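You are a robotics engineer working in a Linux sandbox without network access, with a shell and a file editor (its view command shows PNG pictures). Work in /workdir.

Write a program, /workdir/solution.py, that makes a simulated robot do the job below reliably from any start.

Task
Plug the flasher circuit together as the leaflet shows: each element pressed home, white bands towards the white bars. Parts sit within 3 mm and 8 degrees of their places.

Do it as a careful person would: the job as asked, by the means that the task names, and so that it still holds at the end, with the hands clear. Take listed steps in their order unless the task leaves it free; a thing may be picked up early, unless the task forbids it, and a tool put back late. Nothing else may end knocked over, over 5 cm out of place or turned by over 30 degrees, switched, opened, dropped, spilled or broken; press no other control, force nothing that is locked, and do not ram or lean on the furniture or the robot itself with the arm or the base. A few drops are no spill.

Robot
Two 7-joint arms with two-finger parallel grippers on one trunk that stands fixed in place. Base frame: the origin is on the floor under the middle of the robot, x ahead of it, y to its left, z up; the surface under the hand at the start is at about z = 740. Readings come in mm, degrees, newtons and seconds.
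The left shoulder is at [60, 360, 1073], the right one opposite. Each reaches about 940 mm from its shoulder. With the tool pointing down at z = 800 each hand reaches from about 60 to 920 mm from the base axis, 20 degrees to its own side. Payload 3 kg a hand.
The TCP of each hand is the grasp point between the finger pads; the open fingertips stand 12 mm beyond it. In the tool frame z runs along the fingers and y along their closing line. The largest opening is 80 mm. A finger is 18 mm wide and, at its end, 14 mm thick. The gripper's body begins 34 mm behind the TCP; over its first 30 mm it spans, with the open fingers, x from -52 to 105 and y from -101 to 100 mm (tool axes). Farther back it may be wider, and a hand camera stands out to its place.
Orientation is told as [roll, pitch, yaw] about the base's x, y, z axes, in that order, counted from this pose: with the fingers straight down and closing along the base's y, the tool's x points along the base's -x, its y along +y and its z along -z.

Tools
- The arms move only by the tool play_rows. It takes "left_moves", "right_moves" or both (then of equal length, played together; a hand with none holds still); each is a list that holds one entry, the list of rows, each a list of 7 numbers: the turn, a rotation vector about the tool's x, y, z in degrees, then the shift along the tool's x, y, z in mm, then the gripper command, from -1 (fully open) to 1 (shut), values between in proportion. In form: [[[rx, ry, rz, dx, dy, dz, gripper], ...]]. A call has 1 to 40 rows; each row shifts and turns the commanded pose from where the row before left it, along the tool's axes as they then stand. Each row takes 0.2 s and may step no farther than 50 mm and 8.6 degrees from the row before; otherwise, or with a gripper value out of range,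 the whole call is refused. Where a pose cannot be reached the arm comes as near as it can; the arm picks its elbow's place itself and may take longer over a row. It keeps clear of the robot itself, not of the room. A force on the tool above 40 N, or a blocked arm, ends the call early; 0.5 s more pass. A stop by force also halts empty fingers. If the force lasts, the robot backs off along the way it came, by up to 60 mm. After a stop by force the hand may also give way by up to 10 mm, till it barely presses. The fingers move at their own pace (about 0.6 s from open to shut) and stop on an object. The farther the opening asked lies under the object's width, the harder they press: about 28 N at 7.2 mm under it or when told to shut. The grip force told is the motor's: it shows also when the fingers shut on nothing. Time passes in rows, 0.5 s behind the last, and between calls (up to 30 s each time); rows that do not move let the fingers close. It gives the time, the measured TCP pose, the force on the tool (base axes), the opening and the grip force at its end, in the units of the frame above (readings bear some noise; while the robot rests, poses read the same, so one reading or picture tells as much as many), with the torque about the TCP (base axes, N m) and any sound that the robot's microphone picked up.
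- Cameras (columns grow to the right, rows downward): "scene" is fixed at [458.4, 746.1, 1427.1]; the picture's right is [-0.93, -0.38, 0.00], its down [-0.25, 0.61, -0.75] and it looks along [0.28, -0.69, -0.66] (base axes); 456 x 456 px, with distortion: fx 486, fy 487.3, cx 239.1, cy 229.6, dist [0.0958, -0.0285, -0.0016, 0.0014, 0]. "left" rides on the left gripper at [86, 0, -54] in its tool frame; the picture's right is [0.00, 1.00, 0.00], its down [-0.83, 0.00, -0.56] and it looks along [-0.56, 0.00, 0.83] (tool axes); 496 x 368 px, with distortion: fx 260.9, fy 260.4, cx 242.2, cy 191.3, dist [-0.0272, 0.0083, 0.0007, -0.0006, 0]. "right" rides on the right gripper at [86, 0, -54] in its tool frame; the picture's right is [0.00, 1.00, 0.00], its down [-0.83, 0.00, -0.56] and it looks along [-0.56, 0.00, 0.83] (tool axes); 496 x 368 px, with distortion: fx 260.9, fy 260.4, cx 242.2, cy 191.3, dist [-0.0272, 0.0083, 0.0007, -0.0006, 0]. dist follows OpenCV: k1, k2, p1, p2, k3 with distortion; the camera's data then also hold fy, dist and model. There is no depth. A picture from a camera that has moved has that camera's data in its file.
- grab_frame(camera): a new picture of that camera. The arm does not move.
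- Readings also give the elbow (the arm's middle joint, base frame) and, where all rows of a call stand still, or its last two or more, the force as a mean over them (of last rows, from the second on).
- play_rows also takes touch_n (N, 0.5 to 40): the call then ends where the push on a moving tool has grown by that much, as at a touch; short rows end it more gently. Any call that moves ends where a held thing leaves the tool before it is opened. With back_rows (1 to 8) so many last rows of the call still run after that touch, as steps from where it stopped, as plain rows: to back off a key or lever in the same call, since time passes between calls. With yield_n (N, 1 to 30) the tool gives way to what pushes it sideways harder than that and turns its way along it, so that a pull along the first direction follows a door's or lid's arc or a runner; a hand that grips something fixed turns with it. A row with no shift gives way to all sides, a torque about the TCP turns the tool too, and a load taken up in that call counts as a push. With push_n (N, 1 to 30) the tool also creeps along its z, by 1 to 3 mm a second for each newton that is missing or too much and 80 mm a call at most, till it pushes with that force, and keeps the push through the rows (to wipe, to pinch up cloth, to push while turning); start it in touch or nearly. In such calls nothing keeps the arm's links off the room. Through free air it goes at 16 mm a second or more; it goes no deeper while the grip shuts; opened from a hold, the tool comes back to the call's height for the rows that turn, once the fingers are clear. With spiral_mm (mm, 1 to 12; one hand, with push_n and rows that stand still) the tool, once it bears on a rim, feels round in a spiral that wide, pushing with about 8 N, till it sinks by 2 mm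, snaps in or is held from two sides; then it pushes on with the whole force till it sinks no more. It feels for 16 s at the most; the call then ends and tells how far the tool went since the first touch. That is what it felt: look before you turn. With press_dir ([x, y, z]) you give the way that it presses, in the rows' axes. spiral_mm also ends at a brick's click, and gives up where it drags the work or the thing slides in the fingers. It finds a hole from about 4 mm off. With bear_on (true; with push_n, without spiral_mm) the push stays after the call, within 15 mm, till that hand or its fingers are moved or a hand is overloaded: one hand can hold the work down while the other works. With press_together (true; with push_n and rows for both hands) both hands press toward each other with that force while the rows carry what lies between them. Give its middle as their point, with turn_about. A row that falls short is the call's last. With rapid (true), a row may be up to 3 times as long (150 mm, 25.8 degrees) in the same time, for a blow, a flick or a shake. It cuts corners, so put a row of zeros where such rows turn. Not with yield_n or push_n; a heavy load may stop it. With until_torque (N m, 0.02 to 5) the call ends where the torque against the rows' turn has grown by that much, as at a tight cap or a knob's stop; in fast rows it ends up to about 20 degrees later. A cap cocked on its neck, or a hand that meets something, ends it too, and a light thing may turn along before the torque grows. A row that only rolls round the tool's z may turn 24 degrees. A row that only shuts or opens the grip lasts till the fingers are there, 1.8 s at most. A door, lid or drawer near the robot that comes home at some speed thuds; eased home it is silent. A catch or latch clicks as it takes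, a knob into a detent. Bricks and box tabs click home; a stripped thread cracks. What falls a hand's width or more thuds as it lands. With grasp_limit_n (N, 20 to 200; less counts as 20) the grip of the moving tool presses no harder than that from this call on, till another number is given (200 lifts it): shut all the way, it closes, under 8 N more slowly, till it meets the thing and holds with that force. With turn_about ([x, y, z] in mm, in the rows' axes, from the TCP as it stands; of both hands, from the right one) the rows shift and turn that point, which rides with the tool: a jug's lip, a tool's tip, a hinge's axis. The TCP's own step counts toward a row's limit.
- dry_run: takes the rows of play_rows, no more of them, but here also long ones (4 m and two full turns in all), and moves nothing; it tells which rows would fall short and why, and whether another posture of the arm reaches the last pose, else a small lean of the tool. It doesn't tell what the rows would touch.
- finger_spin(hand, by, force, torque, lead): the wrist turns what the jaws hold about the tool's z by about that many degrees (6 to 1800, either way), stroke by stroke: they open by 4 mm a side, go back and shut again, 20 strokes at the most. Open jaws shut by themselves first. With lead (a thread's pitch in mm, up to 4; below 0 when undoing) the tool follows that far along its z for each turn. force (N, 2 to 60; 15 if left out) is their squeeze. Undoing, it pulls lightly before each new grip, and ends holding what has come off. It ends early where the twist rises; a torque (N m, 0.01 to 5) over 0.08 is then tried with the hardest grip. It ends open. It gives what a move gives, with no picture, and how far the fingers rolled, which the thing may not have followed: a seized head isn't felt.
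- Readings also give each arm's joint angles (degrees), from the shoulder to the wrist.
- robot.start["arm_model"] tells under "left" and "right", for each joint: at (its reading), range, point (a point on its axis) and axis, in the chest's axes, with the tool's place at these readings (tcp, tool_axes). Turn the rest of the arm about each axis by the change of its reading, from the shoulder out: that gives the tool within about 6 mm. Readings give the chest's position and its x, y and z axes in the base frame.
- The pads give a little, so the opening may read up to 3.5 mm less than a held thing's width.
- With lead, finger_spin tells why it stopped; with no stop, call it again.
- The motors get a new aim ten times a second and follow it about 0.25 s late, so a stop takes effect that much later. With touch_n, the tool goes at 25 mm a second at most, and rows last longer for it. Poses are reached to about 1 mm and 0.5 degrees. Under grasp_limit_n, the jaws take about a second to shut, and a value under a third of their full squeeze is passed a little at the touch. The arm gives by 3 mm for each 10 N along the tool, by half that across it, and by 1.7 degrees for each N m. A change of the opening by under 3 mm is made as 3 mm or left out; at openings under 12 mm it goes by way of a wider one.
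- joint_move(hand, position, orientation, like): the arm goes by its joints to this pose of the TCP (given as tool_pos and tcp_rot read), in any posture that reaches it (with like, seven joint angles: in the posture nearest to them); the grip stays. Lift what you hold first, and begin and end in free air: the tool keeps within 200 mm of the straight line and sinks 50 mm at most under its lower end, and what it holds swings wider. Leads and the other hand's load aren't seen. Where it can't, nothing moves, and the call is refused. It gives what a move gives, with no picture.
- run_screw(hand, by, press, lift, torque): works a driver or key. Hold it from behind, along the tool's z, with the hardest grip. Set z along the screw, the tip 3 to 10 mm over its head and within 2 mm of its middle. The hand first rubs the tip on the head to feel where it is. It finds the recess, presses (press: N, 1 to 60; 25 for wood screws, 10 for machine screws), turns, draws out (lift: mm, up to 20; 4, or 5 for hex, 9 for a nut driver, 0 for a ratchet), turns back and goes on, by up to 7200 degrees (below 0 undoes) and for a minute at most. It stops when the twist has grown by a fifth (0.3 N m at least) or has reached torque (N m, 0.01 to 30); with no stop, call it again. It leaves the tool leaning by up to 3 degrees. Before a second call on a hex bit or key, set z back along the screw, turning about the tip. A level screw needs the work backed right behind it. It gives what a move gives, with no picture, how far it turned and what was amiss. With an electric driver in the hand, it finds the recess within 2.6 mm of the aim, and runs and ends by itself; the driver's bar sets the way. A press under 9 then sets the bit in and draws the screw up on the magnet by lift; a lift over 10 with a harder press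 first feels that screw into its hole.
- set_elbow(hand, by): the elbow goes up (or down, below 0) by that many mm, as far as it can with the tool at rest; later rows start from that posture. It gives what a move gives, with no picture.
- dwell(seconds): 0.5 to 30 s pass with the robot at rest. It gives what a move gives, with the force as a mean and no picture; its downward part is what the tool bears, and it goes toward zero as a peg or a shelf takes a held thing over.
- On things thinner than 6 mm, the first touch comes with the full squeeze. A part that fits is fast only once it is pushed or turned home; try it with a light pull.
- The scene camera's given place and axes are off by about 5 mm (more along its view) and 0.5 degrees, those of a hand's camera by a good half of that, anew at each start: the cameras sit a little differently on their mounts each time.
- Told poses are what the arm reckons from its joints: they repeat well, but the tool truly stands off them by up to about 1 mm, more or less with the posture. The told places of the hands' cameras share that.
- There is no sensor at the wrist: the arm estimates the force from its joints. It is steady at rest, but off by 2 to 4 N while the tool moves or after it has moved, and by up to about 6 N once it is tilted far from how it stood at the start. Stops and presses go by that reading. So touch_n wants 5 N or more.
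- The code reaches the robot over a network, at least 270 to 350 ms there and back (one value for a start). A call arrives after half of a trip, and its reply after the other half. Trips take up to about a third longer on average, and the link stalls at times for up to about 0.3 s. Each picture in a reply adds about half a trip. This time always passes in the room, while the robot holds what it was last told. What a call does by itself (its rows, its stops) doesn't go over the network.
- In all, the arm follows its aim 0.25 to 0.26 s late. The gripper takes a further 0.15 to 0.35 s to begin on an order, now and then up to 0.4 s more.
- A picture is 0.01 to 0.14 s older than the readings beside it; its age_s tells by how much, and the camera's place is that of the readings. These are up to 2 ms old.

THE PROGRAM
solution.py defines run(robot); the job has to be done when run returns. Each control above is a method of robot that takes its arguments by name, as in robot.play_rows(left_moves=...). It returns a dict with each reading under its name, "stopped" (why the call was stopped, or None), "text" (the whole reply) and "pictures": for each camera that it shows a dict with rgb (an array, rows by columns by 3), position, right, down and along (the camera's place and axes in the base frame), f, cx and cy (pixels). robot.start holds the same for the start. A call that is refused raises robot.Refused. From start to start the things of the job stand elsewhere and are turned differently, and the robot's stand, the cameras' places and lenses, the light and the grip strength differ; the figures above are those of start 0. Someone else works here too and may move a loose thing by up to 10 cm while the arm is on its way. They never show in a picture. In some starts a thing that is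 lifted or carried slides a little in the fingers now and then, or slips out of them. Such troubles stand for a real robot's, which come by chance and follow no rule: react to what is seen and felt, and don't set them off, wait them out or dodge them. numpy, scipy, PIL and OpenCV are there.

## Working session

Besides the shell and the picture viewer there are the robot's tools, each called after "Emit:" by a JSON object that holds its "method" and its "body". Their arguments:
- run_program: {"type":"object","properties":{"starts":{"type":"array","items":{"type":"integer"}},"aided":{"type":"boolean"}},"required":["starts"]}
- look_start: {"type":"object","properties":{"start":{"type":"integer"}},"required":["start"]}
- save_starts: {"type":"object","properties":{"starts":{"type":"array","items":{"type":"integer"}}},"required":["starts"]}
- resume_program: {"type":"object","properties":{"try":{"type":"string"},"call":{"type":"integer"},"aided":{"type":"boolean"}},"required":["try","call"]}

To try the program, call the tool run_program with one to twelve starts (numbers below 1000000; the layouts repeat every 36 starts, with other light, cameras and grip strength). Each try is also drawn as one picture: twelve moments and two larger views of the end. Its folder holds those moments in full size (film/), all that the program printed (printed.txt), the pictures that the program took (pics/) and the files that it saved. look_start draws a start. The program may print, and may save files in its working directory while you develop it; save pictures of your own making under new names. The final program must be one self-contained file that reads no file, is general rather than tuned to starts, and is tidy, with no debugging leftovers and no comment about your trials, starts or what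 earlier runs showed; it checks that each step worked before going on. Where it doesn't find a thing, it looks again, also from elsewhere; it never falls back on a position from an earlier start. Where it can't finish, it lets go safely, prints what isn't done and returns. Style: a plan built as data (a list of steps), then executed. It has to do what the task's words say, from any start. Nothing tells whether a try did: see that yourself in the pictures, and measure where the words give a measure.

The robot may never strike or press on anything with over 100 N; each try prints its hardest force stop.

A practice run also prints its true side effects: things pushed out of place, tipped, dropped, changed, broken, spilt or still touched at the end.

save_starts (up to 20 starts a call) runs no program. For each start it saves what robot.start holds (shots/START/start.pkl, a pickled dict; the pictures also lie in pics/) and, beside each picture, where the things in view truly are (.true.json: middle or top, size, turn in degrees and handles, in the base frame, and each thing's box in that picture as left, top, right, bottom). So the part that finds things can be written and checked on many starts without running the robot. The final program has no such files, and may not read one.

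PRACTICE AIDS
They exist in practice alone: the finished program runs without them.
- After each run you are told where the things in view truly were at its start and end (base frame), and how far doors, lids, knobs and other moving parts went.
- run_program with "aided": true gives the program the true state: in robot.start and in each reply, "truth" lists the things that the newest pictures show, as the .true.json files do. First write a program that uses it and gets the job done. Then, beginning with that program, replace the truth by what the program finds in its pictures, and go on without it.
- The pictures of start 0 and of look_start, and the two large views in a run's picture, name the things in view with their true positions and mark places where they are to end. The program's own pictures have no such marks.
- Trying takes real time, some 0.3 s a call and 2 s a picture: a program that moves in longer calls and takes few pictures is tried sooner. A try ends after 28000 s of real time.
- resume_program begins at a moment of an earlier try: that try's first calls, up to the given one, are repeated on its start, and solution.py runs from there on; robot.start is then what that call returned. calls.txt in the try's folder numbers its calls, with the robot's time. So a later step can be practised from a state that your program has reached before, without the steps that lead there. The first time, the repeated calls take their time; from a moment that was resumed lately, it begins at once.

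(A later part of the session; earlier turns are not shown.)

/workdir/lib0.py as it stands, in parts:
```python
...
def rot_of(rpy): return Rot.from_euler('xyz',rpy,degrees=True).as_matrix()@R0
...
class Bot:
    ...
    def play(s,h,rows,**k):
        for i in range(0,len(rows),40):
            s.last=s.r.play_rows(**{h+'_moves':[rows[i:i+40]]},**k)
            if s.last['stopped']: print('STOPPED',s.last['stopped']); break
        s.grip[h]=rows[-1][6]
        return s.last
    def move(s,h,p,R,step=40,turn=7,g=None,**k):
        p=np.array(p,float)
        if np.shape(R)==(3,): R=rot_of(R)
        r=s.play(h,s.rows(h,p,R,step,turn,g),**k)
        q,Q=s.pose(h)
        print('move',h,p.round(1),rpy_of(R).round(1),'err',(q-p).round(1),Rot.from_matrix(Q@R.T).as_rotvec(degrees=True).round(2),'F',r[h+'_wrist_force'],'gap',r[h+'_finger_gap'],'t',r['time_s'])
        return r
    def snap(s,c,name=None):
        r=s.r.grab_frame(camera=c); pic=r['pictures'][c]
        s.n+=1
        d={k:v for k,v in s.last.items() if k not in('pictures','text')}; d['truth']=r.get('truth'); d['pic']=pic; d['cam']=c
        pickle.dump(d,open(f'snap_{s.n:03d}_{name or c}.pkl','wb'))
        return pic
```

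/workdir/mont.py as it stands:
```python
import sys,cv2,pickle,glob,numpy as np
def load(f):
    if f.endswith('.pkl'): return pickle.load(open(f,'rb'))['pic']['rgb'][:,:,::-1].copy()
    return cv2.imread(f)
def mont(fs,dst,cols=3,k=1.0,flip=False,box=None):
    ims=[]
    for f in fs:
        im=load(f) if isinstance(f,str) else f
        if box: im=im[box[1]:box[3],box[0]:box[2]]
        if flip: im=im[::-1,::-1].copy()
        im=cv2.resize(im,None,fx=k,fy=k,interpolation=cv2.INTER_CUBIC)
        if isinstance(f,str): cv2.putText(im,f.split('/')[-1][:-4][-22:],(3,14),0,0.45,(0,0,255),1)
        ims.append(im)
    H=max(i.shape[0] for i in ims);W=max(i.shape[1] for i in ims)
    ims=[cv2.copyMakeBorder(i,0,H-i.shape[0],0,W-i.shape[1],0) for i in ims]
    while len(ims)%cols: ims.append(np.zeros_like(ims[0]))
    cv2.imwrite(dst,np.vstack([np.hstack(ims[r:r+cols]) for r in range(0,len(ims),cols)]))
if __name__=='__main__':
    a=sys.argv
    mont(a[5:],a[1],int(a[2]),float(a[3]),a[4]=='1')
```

View /workdir/v/a.png

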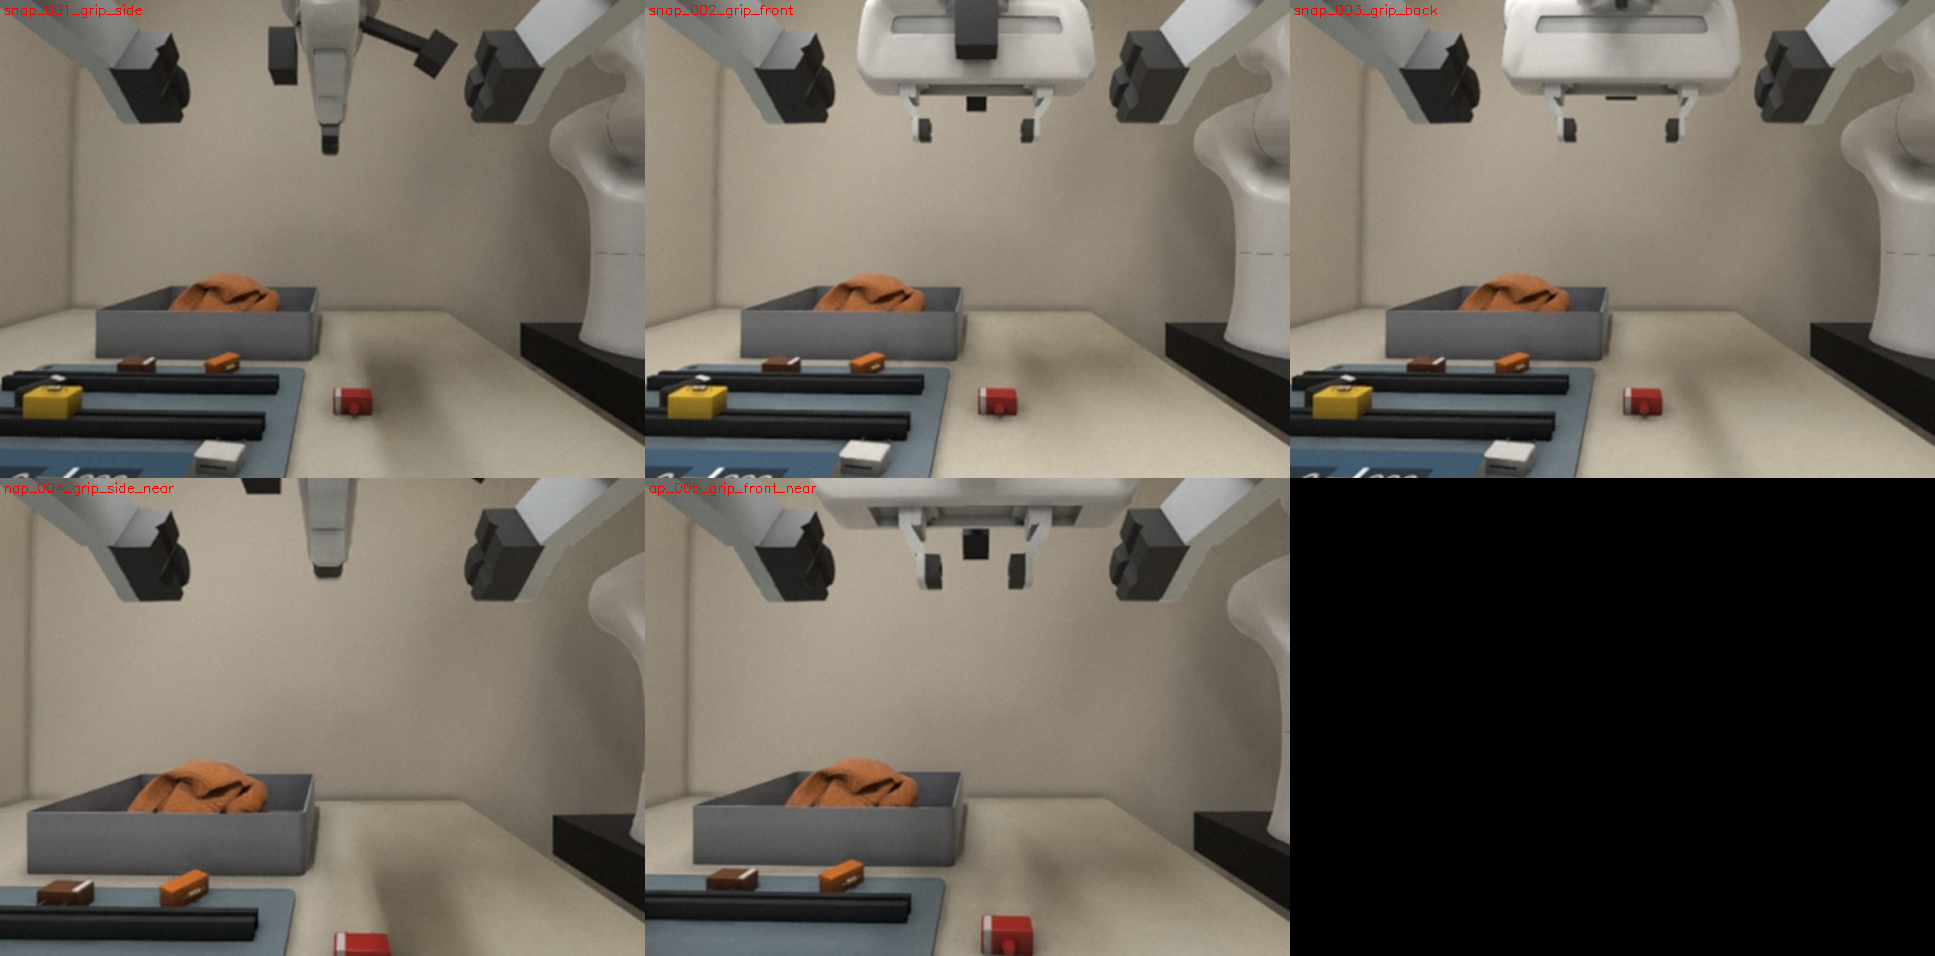

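```bash
cd /workdir; cat > geo.py <<'E'
import numpy as np,cv2,pickle
from lib0 import rot_of,rpy_of,Rot
def L(f): return pickle.load(open(f,'rb'))
def proj(pic,P):
    P=np.asarray(P,float);d=P-np.array(pic['position'])
    z=d@np.array(pic['along']);x=d@np.array(pic['right'])/z;y=d@np.array(pic['down'])/z
    k1,k2,p1,p2,k3=pic['dist'];r2=x*x+y*y;s=1+k1*r2+k2*r2*r2+k3*r2**3
    u=x*s+2*p1*x*y+p2*(r2+2*x*x);v=y*s+p1*(r2+2*y*y)+2*p2*x*y
    return np.stack([pic['f']*u+pic['cx'],pic['fy']*v+pic['cy']],-1)
def rays(pic,uv):
    K=np.array([[pic['f'],0,pic['cx']],[0,pic['fy'],pic['cy']],[0,0,1]])
    q=cv2.undistortPoints(np.asarray(uv,float).reshape(-1,1,2),K,np.array(pic['dist'],float)).reshape(-1,2)
    d=q[:,:1]*pic['right']+q[:,1:]*pic['down']+pic['along']
    return d/np.linalg.norm(d,axis=1,keepdims=True)
def onz(pic,uv,z):
    d=rays(pic,uv);o=np.array(pic['position']);return o+d*((z-o[2])/d[:,2:])
def rect(pic,o,ex,ey,xr,yr,k=4,grid=10):
    xs=np.arange(xr[0],xr[1],1/k);ys=np.arange(yr[0],yr[1],1/k)
    X,Y=np.meshgrid(xs,ys)
    P=np.array(o)+X[...,None]*np.array(ex)+Y[...,None]*np.array(ey)
    uv=proj(pic,P).astype(np.float32)
    im=cv2.remap(pic['rgb'][:,:,::-1].copy(),uv[...,0],uv[...,1],cv2.INTER_CUBIC)
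    if grid:
        o2=im.copy()
        for x in range(int(np.ceil(xr[0]/grid))*grid,int(xr[1]),grid):
            u=int(round((x-xr[0])*k));cv2.line(o2,(u,0),(u,9999),(0,255,0) if x else (0,0,255),1);cv2.putText(im,str(x),(u+1,10),0,0.33,(0,0,255),1);cv2.putText(o2,str(x),(u+1,10),0,0.33,(0,0,255),1)
        for y in range(int(np.ceil(yr[0]/grid))*grid,int(yr[1]),grid):
            v=int(round((y-yr[0])*k));cv2.line(o2,(0,v),(9999,v),(0,255,0) if y else (0,0,255),1);cv2.putText(im,str(y),(0,v-1),0,0.33,(0,0,255),1);cv2.putText(o2,str(y),(0,v-1),0,0.33,(0,0,255),1)
        im=cv2.addWeighted(im,0.7,o2,0.3,0)
    return im
E
python3 - <<'E'
from geo import *
from mont import mont
ims=[]
d=L('runs/005_start0/snap_001_grip_side.pkl');p=np.array(d['right_tool_pos']);R=rot_of(d['right_tcp_rot'])
ims.append(rect(d['pic'],p,R[:,0],R[:,2],(-80,120),(-110,20),4.5))
d=L('runs/005_start0/snap_002_grip_front.pkl');p=np.array(d['right_tool_pos']);R=rot_of(d['right_tcp_rot'])
ims.append(rect(d['pic'],p,R[:,1],R[:,2],(-110,110),(-110,20),4.5))
d=L('runs/005_start0/snap_004_grip_side_near.pkl');p=np.array(d['right_tool_pos']);R=rot_of(d['right_tcp_rot'])
ims.append(rect(d['pic'],p,R[:,0],R[:,2],(-60,60),(-55,20),7.5,5))
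d=L('runs/005_start0/snap_005_grip_front_near.pkl');p=np.array(d['right_tool_pos']);R=rot_of(d['right_tcp_rot'])
ims.append(rect(d['pic'],p,R[:,1],R[:,2],(-60,60),(-55,20),7.5,5))
mont(ims,'v/a.png',2)
E
```

```text
(no output)
```

View /workdir/v/a.png

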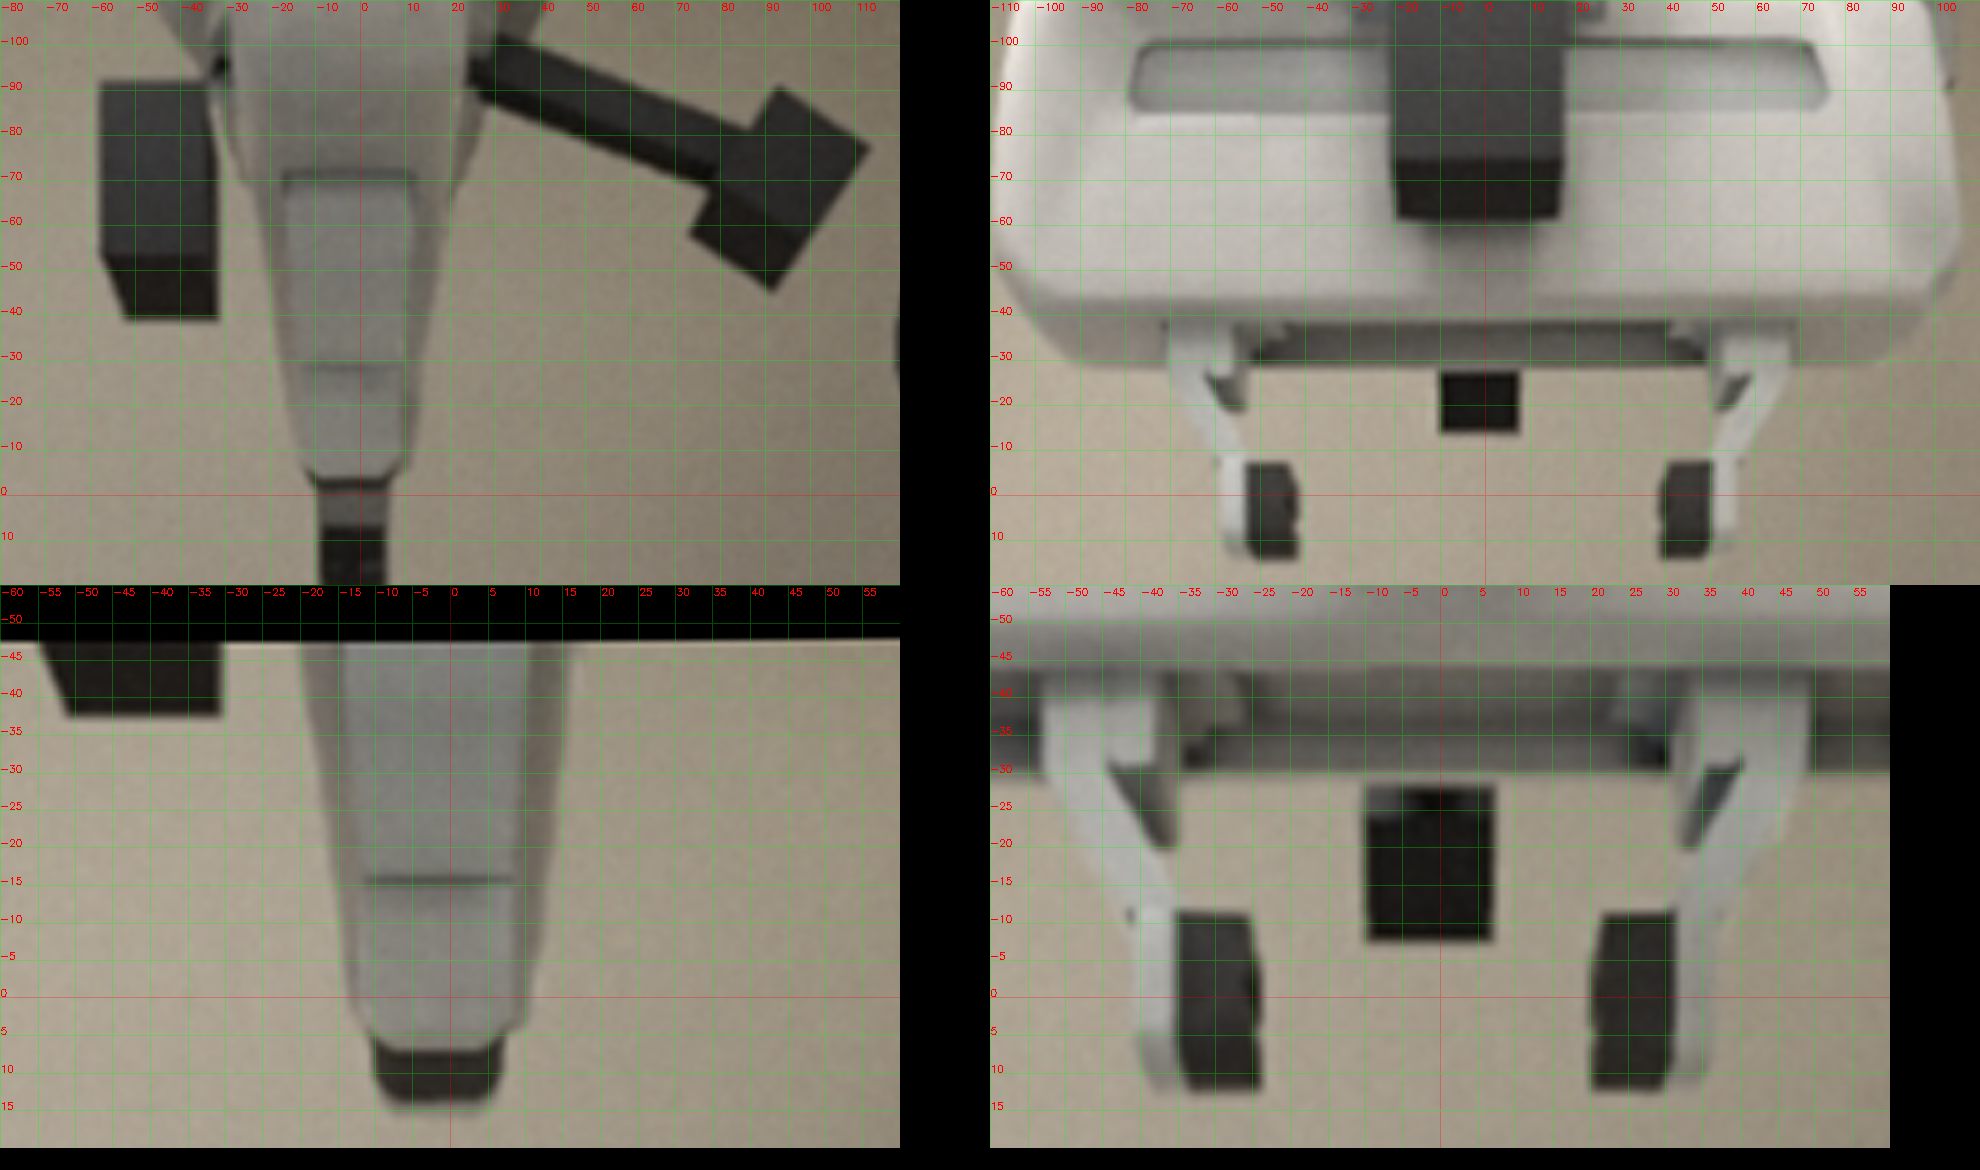

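```bash
cd /workdir; python3 - <<'E'
from geo import *
from mont import mont
import glob
fs=sorted(glob.glob('runs/005_start0/snap*board*'))
mont(fs[:12],'v/a.png',4,1,True)
for f in fs[:7]+fs[9:12]:
    d=L(f);pic=d['pic']
    im=rect(pic,[700,75,770],[0,-1,0],[-1,0,0],(-150,150),(-110,110),4,0)
    g=im.min(2).astype(np.float32)
    k=np.zeros((49,49),np.float32);yy,xx=np.mgrid[-24:25,-24:25];r=np.hypot(xx,yy)/4
    k[(r>2.6)&(r<4.2)]=1;k/=k.sum();k2=((r<2)|((r>5)&(r<6))).astype(np.float32);k-=k2/k2.sum()
    s=cv2.filter2D(np.log(g+10),-1,k)
    mx=(s==cv2.dilate(s,np.ones((21,21))))&(s>0.55)
    ys,xs=np.nonzero(mx)
    print(f[-16:],len(xs),[(round(float(x/4-150),1),round(float(110-y/4),1)) for x,y in zip(xs,ys)] if 30<len(xs)<40 else '')
d=L(fs[0]);cv2.imwrite('v/b.png',rect(d['pic'],[700,75,770],[0,-1,0],[-1,0,0],(-150,150),(-110,110),5,10))
E
```

```text
ap_006_board.pkl 34 [(36.8, 79.5), (56.0, 79.5), (-81.0, 77.5), (-61.5, 77.5), (-114.2, 56.5), (-25.2, 56.5), (23.0, 56.5), (70.0, 56.5), (118.2, 56.5), (23.0, 37.2), (70.0, 37.2), (118.2, 37.2), (-114.5, 37.0), (-25.2, 37.0), (-25.2, 9.5), (118.5, 9.5), (-114.5, -7.0), (-25.2, -10.0), (118.5, -10.0), (0.8, -24.8), (20.2, -24.8), (72.8, -24.8), (92.2, -24.8), (-114.8, -26.5), (-25.5, -47.8), (118.5, -47.8), (-25.5, -57.8), (118.5, -57.8), (-25.5, -67.8), (118.5, -67.8), (-81.5, -82.5), (-62.0, -82.5), (36.8, -82.5), (56.2, -82.5)]
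ap_007_board.pkl 34 [(37.2, 80.2), (56.8, 80.2), (-80.8, 78.0), (-61.2, 78.0), (-25.0, 57.2), (23.5, 57.2), (70.8, 57.2), (119.2, 57.2), (-114.2, 57.0), (-114.5, 37.8), (-25.0, 37.8), (23.5, 37.8), (70.8, 37.8), (119.2, 37.8), (119.5, 10.2), (-25.0, 10.0), (-114.5, -6.5), (-25.0, -9.5), (119.5, -9.5), (1.2, -24.5), (21.0, -24.5), (73.8, -24.5), (93.2, -24.5), (-114.8, -26.2), (119.8, -47.5), (-25.0, -47.8), (-25.0, -57.5), (119.8, -57.5), (-25.0, -67.5), (119.8, -67.5), (-81.2, -82.5), (-61.8, -82.5), (37.5, -82.5), (57.2, -82.5)]
ap_008_board.pkl 34 [(37.0, 80.2), (56.5, 80.2), (-81.2, 78.0), (-61.8, 78.0), (23.0, 57.2), (70.5, 57.2), (119.0, 57.2), (-114.8, 57.0), (-25.2, 57.0), (23.2, 37.8), (70.5, 37.8), (119.0, 37.8), (-114.8, 37.5), (-25.2, 37.5), (119.0, 10.0), (-25.2, 9.8), (-115.0, -6.5), (-25.2, -9.8), (119.2, -9.8), (1.0, -24.5), (20.5, -24.5), (73.2, -24.5), (93.0, -24.5), (-115.0, -26.2), (-25.2, -47.8), (119.2, -47.8), (-25.2, -57.8), (119.5, -57.8), (119.5, -67.5), (-25.2, -67.8), (-81.8, -82.5), (-62.0, -82.5), (37.2, -82.5), (56.8, -82.5)]
ap_009_board.pkl 34 [(56.2, 82.0), (36.8, 81.8), (-81.8, 79.8), (-62.2, 79.8), (118.8, 59.2), (-25.8, 59.0), (22.8, 59.0), (70.2, 59.0), (-115.5, 58.8), (22.8, 39.8), (70.2, 39.8), (119.0, 39.8), (-115.5, 39.5), (-25.8, 39.5), (119.0, 12.2), (-26.0, 12.0), (-116.0, -4.5), (-26.0, -7.5), (119.2, -7.5), (0.2, -22.2), (20.0, -22.2), (73.0, -22.2), (92.8, -22.2), (-116.2, -24.0), (-26.2, -45.5), (119.2, -45.5), (-26.2, -55.5), (119.5, -55.5), (-26.2, -65.2), (119.5, -65.2), (-83.0, -80.2), (-63.2, -80.2), (36.5, -80.2), (56.5, -80.2)]
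ap_010_board.pkl 32 [(39.0, 81.8), (58.5, 81.8), (-79.0, 79.2), (-59.5, 79.2), (72.5, 58.8), (121.2, 58.8), (25.0, 58.5), (-23.2, 58.2), (-112.2, 58.0), (72.5, 39.0), (121.2, 39.0), (-112.5, 38.8), (-23.5, 38.8), (25.0, 38.8), (-23.5, 11.0), (121.2, 11.0), (-112.5, -5.5), (-23.5, -8.8), (121.2, -8.8), (2.8, -23.8), (22.2, -23.8), (75.0, -23.8), (94.8, -23.8), (-112.5, -25.2), (117.0, -33.0), (-23.8, -46.8), (-23.8, -56.8), (-23.8, -66.8), (-79.8, -81.5), (-60.2, -81.5), (38.8, -81.8), (58.2, -82.0)]
ap_011_board.pkl 31 [(34.5, 82.2), (54.0, 82.2), (-84.5, 80.8), (-64.8, 80.8), (-118.2, 59.8), (-28.0, 59.5), (20.5, 59.2), (67.8, 59.0), (116.0, 59.0), (-118.5, 40.0), (-28.0, 39.8), (20.5, 39.8), (68.0, 39.5), (116.2, 39.2), (-116.8, 18.8), (-28.0, 11.8), (116.2, 11.5), (-28.0, -8.0), (116.5, -8.0), (-1.5, -23.0), (18.2, -23.0), (70.8, -23.0), (90.2, -23.0), (-28.0, -46.2), (116.5, -46.2), (-28.0, -56.2), (116.8, -56.2), (116.8, -66.0), (-28.0, -66.2), (54.5, -81.0), (34.8, -81.2)]
ap_012_board.pkl 12 
ap_015_board.pkl 34 [(35.0, 79.5), (53.8, 79.5), (-78.0, 78.0), (-59.5, 77.8), (-110.2, 57.8), (-24.5, 57.8), (21.8, 57.5), (67.0, 57.5), (113.0, 57.5), (-110.5, 39.2), (-24.5, 39.0), (21.8, 39.0), (67.0, 38.8), (113.0, 38.8), (-24.8, 12.5), (113.0, 12.2), (-110.8, -3.0), (-24.8, -6.2), (113.0, -6.2), (0.2, -20.5), (19.0, -20.5), (69.2, -20.5), (88.0, -20.5), (-110.8, -21.8), (-25.0, -42.5), (113.0, -42.5), (-25.0, -52.0), (113.0, -52.0), (-25.0, -61.5), (113.0, -61.5), (-79.0, -75.5), (-60.2, -75.5), (34.8, -75.8), (53.5, -75.8)]
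ap_016_board.pkl 34 [(35.0, 79.5), (53.8, 79.2), (-78.2, 77.8), (-59.5, 77.8), (-110.2, 57.8), (-24.5, 57.5), (21.8, 57.5), (67.0, 57.2), (113.0, 57.2), (-110.5, 39.2), (-24.5, 39.0), (21.8, 38.8), (67.0, 38.8), (113.0, 38.8), (-24.8, 12.5), (113.0, 12.2), (-110.8, -3.2), (-24.8, -6.2), (113.0, -6.2), (0.2, -20.5), (19.0, -20.5), (69.2, -20.5), (88.0, -20.8), (-110.8, -21.8), (-25.0, -42.5), (113.0, -42.8), (-25.0, -52.0), (113.0, -52.2), (-25.0, -61.5), (113.0, -61.5), (-79.0, -75.8), (-60.0, -75.8), (34.8, -75.8), (53.5, -75.8)]
ap_017_board.pkl 34 [(35.0, 79.2), (53.8, 79.2), (-78.2, 77.8), (-59.5, 77.5), (-110.5, 57.8), (-24.5, 57.5), (21.8, 57.2), (66.8, 57.2), (113.0, 57.0), (-110.5, 39.0), (-24.8, 38.8), (21.5, 38.8), (66.8, 38.8), (113.0, 38.5), (-24.8, 12.2), (113.0, 12.2), (-110.8, -3.2), (-25.0, -6.2), (112.8, -6.5), (0.2, -20.5), (19.0, -20.8), (69.0, -20.8), (87.8, -20.8), (-111.0, -22.0), (-25.0, -42.5), (112.8, -42.8), (-25.2, -52.0), (112.8, -52.2), (-25.2, -61.5), (112.8, -61.8), (-79.2, -75.8), (-60.2, -75.8), (34.5, -75.8), (53.2, -75.8)]
```

View /workdir/v/a.png

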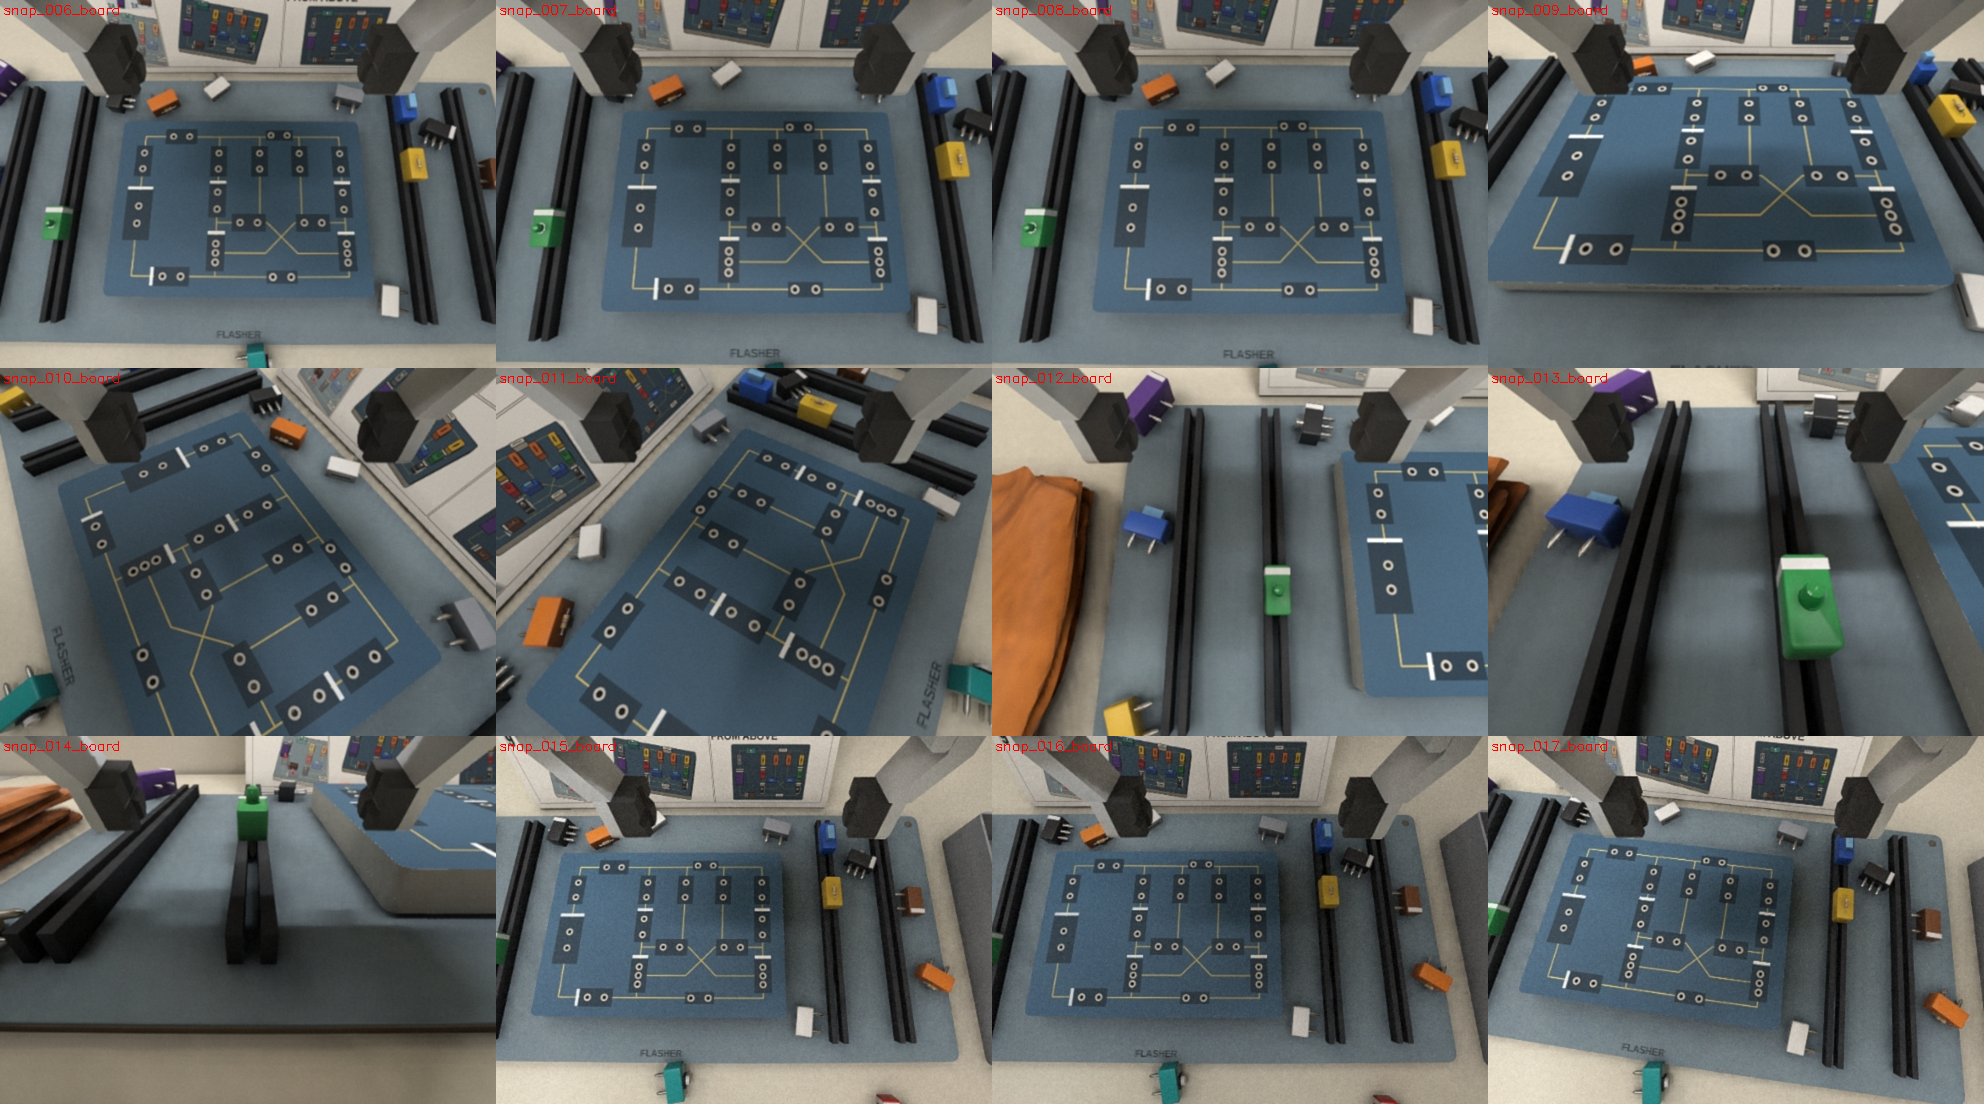

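```bash
cd /workdir; cat > ba0.py <<'E'
from geo import *
import glob
from scipy.optimize import least_squares
fs=sorted(glob.glob('runs/005_start0/snap*board*'))+['runs/004_start0/snap_001_left.pkl'][:0]
S=np.array([(36.8, 79.5), (56.0, 79.5), (-81.0, 77.5), (-61.5, 77.5), (-114.2, 56.5), (-25.2, 56.5), (23.0, 56.5), (70.0, 56.5), (118.2, 56.5), (23.0, 37.2), (70.0, 37.2), (118.2, 37.2), (-114.5, 37.0), (-25.2, 37.0), (-25.2, 9.5), (118.5, 9.5), (-114.5, -7.0), (-25.2, -10.0), (118.5, -10.0), (0.8, -24.8), (20.2, -24.8), (72.8, -24.8), (92.2, -24.8), (-114.8, -26.5), (-25.5, -47.8), (118.5, -47.8), (-25.5, -57.8), (118.5, -57.8), (-25.5, -67.8), (118.5, -67.8), (-81.5, -82.5), (-62.0, -82.5), (36.8, -82.5), (56.2, -82.5)])
obs=[]
for f in fs:
    d=L(f);pic=d['pic']
    im=rect(pic,[700,75,770],[0,-1,0],[-1,0,0],(-150,150),(-110,110),4,0)
    g=im.min(2).astype(np.float32)
    k=np.zeros((49,49),np.float32);yy,xx=np.mgrid[-24:25,-24:25];r=np.hypot(xx,yy)/4
    k[(r>2.6)&(r<4.2)]=1;k/=k.sum();k2=((r<2)|((r>5)&(r<6))).astype(np.float32);k-=k2/k2.sum()
    s=cv2.filter2D(np.log(g+10),-1,cv2.GaussianBlur(k,(0,0),1.5))
    ys,xs=np.nonzero((s==cv2.dilate(s,np.ones((21,21))))&(s>0.45))
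    ok=(ys>0)&(xs>0)&(ys<s.shape[0]-1)&(xs<s.shape[1]-1);ys=ys[ok];xs=xs[ok]
    dx=0.5*(s[ys,xs-1]-s[ys,xs+1])/(s[ys,xs-1]+s[ys,xs+1]-2*s[ys,xs]);dy=0.5*(s[ys-1,xs]-s[ys+1,xs])/(s[ys-1,xs]+s[ys+1,xs]-2*s[ys,xs])
    q=np.stack([(xs+dx)/4-150,110-(ys+dy)/4],1)
    if len(q)<4: continue
    Sx=S*(0.957 if d['cam']=='right' else 1)+([0,3] if d['cam']=='right' else 0)
    D=np.linalg.norm(q[:,None]-Sx,axis=2);j=D.argmin(1);ok=D.min(1)<5
    if ok.sum()<4: continue
    P=np.stack([700+q[ok,1],75-q[ok,0],770+0*q[ok,0]],1)
    obs.append((d,j[ok],proj(pic,P)))
    print(f[-16:],d['cam'],ok.sum())
def corr(pic,c,e):
    M=np.stack([pic['right'],pic['down'],pic['along']],1);p=dict(pic)
    p['position']=pic['position']+M@c[:3]+e[:3];M=Rot.from_rotvec(e[3:],degrees=True).as_matrix()@M@Rot.from_rotvec(c[3:6],degrees=True).as_matrix()
    p['right'],p['down'],p['along']=M.T;p['f']=pic['f']*(1+c[6]/100);p['fy']=pic['fy']*(1+c[6]/100);p['cx']=pic['cx']+c[7];p['cy']=pic['cy']+c[8];return p
def res(x,show=False):
    Q=x[:68].reshape(-1,2);C={'left':x[68:77],'right':x[77:86]};E=x[86:].reshape(-1,6)
    P=np.stack([700+Q[:,1],75-Q[:,0],770+0*Q[:,0]],1);r=[]
    for (d,j,uv),e in zip(obs,E):
        r.append((proj(corr(d['pic'],C[d['cam']],e),P[j])-uv).ravel()/0.1)
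        if show: print(d['cam'],r[-1].std().round(2)*0.1,e.round(2))
    r+=[(E/[.5,.5,.5,.1,.1,.1]).ravel(),C['left']/[3,3,6,.5,.5,.5,2,3,3],C['right']/[3,3,6,.5,.5,.5,2,3,3]]
    return np.concatenate(r)
x=least_squares(res,np.r_[S.ravel(),np.zeros(18+6*len(obs))],loss='soft_l1').x
res(x,True);print(x[68:86].reshape(2,-1).round(2));print(x[:68].reshape(-1,2).round(2).tolist())
E
python3 ba0.py
```

```text
ap_006_board.pkl left 33
ap_007_board.pkl left 34
ap_008_board.pkl left 34
ap_009_board.pkl left 34
ap_010_board.pkl left 31
ap_011_board.pkl left 29
ap_015_board.pkl right 34
ap_016_board.pkl right 34
ap_017_board.pkl right 34
ap_018_board.pkl right 13
ap_020_board.pkl right 5
left 0.03 [ 0.1   0.18 -0.23 -0.01  0.01  0.  ]
left 0.021 [-0.03  0.05 -0.15  0.01 -0.   -0.02]
left 0.023000000000000003 [ 0.12 -0.14 -0.05 -0.    0.   -0.  ]
left 0.022000000000000002 [-0.08  0.11 -0.01  0.01 -0.03  0.01]
left 0.022000000000000002 [ 0.12  0.11  0.31  0.   -0.01  0.01]
left 0.021 [-0.41  0.23  0.05  0.    0.    0.01]
right 0.032 [-0.02 -0.3  -0.02  0.02 -0.02 -0.02]
right 0.036 [ 0.06 -0.12  0.05 -0.02 -0.02 -0.03]
right 0.031 [ 0.09 -0.1  -0.09 -0.04 -0.03 -0.  ]
right 0.021 [ 0.18  0.3   0.06  0.03 -0.   -0.  ]
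right 0.020000000000000004 [-0.22 -0.39 -0.1  -0.05 -0.02  0.07]
[[-0.7  -0.59  8.64 -0.61  0.07  0.03  0.3  -0.49 -0.14]
 [-0.48 -1.64 -4.54 -0.39 -0.24 -0.13  0.27 -0.39 -0.08]]
[[35.75, 80.97], [54.6, 80.96], [-78.66, 78.98], [-59.78, 78.95], [-111.0, 58.56], [-24.46, 58.58], [22.29, 58.6], [68.06, 58.6], [114.83, 58.6], [22.3, 39.71], [68.07, 39.69], [114.82, 39.69], [-111.02, 39.69], [-24.48, 39.69], [-24.46, 12.81], [114.83, 12.84], [-111.02, -3.1], [-24.46, -6.09], [114.84, -6.08], [0.9, -20.51], [19.82, -20.51], [70.55, -20.51], [89.46, -20.52], [-111.02, -22.0], [-24.47, -42.78], [114.82, -42.78], [-24.48, -52.36], [114.83, -52.37], [-24.47, -61.92], [114.83, -61.95], [-78.7, -76.23], [-59.8, -76.22], [35.75, -76.25], [54.61, -76.24]]
```

```bash
cd /workdir; cat > solution.py <<'E'
import sys,os
sys.path.insert(0,'/workdir')
from lib0 import *
def run(robot):
    b=Bot(robot);h='right'
    def show(r,tag=''):
        b.last=r
        print(tag,r[h+'_tool_pos'],r[h+'_tcp_rot'],'F',r[h+'_wrist_force'],'T',r[h+'_ft_torque'],'gap',r[h+'_finger_gap'],r[h+'_grasp_force'],'t',r['time_s'],r['stopped'],[ (k,v) for k,v in r.items() if k not in robot.start and k not in('truth',) and 'joints allow' not in k], 'wall',round(time.time()-t0,1))
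        return r
    t0=time.time()
    b.move(h,[744,-125,830],[0,0,0],g=0)
    for i in range(3): show(b.play(h,[[0,0,0,0,0,0,0]]),'zero')
    for i in range(6): show(b.play(h,[[0,0,0,-0.3,0,0,0]]),'x+.3')
    for i in range(4): show(b.play(h,[[0,0,0,0.6,0,0,0]]),'x-.6')
    for i in range(4): show(b.play(h,[[0,0,0,0,0.5,0,0]]),'y+.5')
    for i in range(2): show(b.play(h,[[0,0,0,0,-1,0,0]]+[[0]*7]*2),'y-1')
    b.move(h,[744,-125,774],[0,0,0],step=15)
    show(b.play(h,[[0,0,0,0,0,0,1]]),'close')
    b.snap(h,'grip')
    b.move(h,[744,-125,820],[0,0,0],step=15)
    b.snap(h,'lift')
    b.move(h,[750,-40,815],[0,0,0],step=25)
    b.move(h,[750,-40,801],[0,0,0],step=5)
    b.snap(h,'above')
    for i in range(20): 
        r=show(b.play(h,[[0,0,0,0,0,1.5,1]]),'down')
        if r[h+'_wrist_force'][2]>32 or r['stopped']: break
    print(r['text'])
    b.snap(h,'in')
    show(b.play(h,[[0,0,0,0,0,0,-0.1]]),'open')
    b.move(h,[740,-40,830],[0,0,0],step=15)
    b.snap(h,'after')
    print([t for t in b.last['truth'] if 'small' in t['name']])
E
```

```text
(no output)
```

Emit:
{"method": "run_program", "body": {"starts": [0], "aided": true}}

```text
start 0: the program ran to its end; ended at 58 s after 49 calls; force stops 0; side effects: none; picture: runs/006_start0/film.png
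truly, at the start (base frame, mm): supply block middle [854.0, 390.0, 760.0], turned -45.0 degrees; fuse element middle [837.0, -61.0, 755.0], turned -11.0 degrees; key element middle [533.0, 59.0, 752.0], turned 9.0 degrees; diode element middle [738.0, -227.0, 755.0], turned -3.0 degrees; small resistor element middle [578.0, 382.0, 755.0], turned -71.0 degrees; small resistor element middle [744.0, -125.0, 765.0], turned -90.0 degrees; large resistor element middle [834.0, 177.0, 755.0], turned 30.0 degrees; large resistor element middle [647.0, -246.0, 755.0], turned -32.0 degrees; green lamp element middle [676.0, 275.0, 768.0], turned -90.0 degrees; capacitor element middle [729.0, 385.0, 755.0], turned 73.0 degrees; capacitor element middle [818.0, -125.0, 767.0], turned 0.0 degrees; transistor element middle [790.0, -169.0, 755.0], turned 148.0 degrees; transistor element middle [837.0, 232.0, 755.0], turned -110.0 degrees; link plug middle [858.0, 112.0, 752.0], turned -49.0 degrees; link plug middle [595.0, -93.0, 752.0], turned 173.0 degrees; orange club t-shirt middle [700.0, -420.0, 779.0], its own corners (two of the hem, then the upper outer ends) [[724.0, -461.0, 745.0], [687.0, -422.0, 745.0], [727.0, -310.0, 745.0], [732.0, -389.0, 745.0]], the middle of its top edge [719.0, -398.0, 811.0], 16% lying open
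truly, at the end (base frame, mm): supply block middle [854.0, 390.0, 760.0], turned -28.0 degrees; fuse element middle [837.0, -60.0, 755.0], turned -11.0 degrees; key element middle [533.0, 59.0, 752.0], turned 9.0 degrees; diode element middle [738.0, -227.0, 755.0], turned -3.0 degrees; small resistor element middle [578.0, 382.0, 755.0], turned -71.0 degrees; small resistor element middle [749.0, -45.0, 779.0], turned 87.0 degrees; large resistor element middle [834.0, 178.0, 755.0], turned 30.0 degrees; large resistor element middle [648.0, -246.0, 755.0], turned -32.0 degrees; green lamp element middle [676.0, 275.0, 768.0], turned -90.0 degrees; capacitor element middle [729.0, 385.0, 755.0], turned 73.0 degrees; capacitor element middle [818.0, -125.0, 767.0], turned 0.0 degrees; transistor element middle [790.0, -169.0, 755.0], turned 148.0 degrees; transistor element middle [837.0, 232.0, 755.0], turned -110.0 degrees; link plug middle [858.0, 112.0, 752.0], turned -49.0 degrees; link plug middle [595.0, -93.0, 752.0], turned 173.0 degrees; flasher plug board middle [700.0, 75.0, 758.0], turned -90.0 degrees
 [0.0, 0.0, 0.0] F [-4.2, -1.8, 16.9] T [-0.05, 0.11, 0.17] gap 17.3 27.9 t 43.7 None [] wall 65.8
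down [751.3, -40.1, 796.6] [0.0, 0.0, 0.0] F [-5.0, -2.2, 18.7] T [-0.06, 0.14, 0.17] gap 17.3 27.8 t 44.9 None [] wall 69.2
down [752.1, -39.9, 796.7] [0.0, -0.1, 0.0] F [-5.1, -2.6, 21.1] T [0.02, 0.03, 0.13] gap 17.3 27.2 t 46.0 None [] wall 72.1
down [752.2, -39.9, 796.7] [0.0, -0.2, 0.0] F [-5.1, -2.7, 22.5] T [0.01, 0.08, 0.12] gap 17.3 27.9 t 47.0 None [] wall 75.0
down [752.2, -39.8, 796.7] [0.0, -0.3, 0.0] F [-6.9, -3.6, 25.8] T [-0.01, 0.07, 0.11] gap 17.3 28.0 t 48.1 None [] wall 78.9
down [752.5, -39.6, 796.7] [0.0, -0.3, 0.0] F [-7.7, -3.8, 27.5] T [-0.02, 0.04, 0.11] gap 17.3 28.0 t 49.3 None [] wall 82.0
down [752.6, -39.6, 796.6] [0.1, -0.5, 0.0] F [-7.2, -3.8, 30.1] T [-0.01, 0.01, 0.1] gap 17.3 28.2 t 50.5 None [] wall 86.4
down [753.0, -39.2, 795.9] [0.1, -0.6, -0.1] F [-8.0, -4.3, 31.2] T [-0.04, -0.06, 0.14] gap 17.3 27.9 t 51.5 None [] wall 89.2
down [753.3, -39.1, 795.4] [0.1, -0.7, -0.1] F [-8.9, -5.0, 32.8] T [-0.01, 0.06, 0.12] gap 17.3 28.4 t 52.8 None [] wall 93.1
time_s: 52.8
left_tool_pos: [469.8, 207.5, 1030.0]
left_tcp_rot: [0.0, -0.1, 0.0]
left_wrist_force: [0.0, -0.7, -0.1]
left_ft_torque: [0.03, -0.17, -0.04]
left_finger_gap: 80.0
left_grasp_force: 0.0
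left_joint angles: [12.3, -16.1, 7.9, 142.6, 2.7, 53.3, 18.3]
left_elbow: [48.9, 351.3, 1399.1]
right_tool_pos: [753.3, -39.1, 795.4]
right_tcp_rot: [0.1, -0.7, -0.1]
right_wrist_force: [-8.9, -5.0, 32.8]
right_ft_torque: [-0.01, 0.06, 0.12]
right_finger_gap: 17.3
right_grasp_force: 28.4
right_joint angles: [21.8, 60.2, 4.7, 65.9, -5.3, 53.6, 27.3]
right_elbow: [350.0, -237.2, 1159.0]
right joints allow a turn about the tool's z of: [100.0, -250.0]
chest position: [-0.9, -0.0, 1073.1]
chest axes: [[1.0, 0.0, 0.001], [0.0, 1.0, 0.0001], [-0.001, -0.0001, 1.0]]
open [754.3, -38.5, 795.1] [0.1, -0.7, -0.1] F [1.1, 1.1, 1.9] T [-0.05, 0.11, 0.04] gap 44.5 0.1 t 55.8 None [('left_mean force', [-0.48, -0.62, -0.59]), ('right_mean force', [1.12, 1.03, 2.19])] wall 101.3
move right [740. -40. 830.] [0. 0. 0.] err [ -3.7  -2.  -19.4] [-0.1  0.7  0. ] F [3.5, -0.6, 0.0] gap 44.5 t 57.2
[{'name': 'small resistor element', 'centre': [578.0, 382.0, 755.0], 'size': [18.0, 36.0, 35.0], 'yaw': -71.0, 'tilt': 90, 'foot_top_z': [746.0, 764.0]}, {'name': 'small resistor element', 'centre': [749.0, -45.0, 779.0], 'size': [18.0, 36.0, 35.0], 'yaw': 87.0, 'tilt': 90, 'foot_top_z': [770.0, 788.0]}]
```

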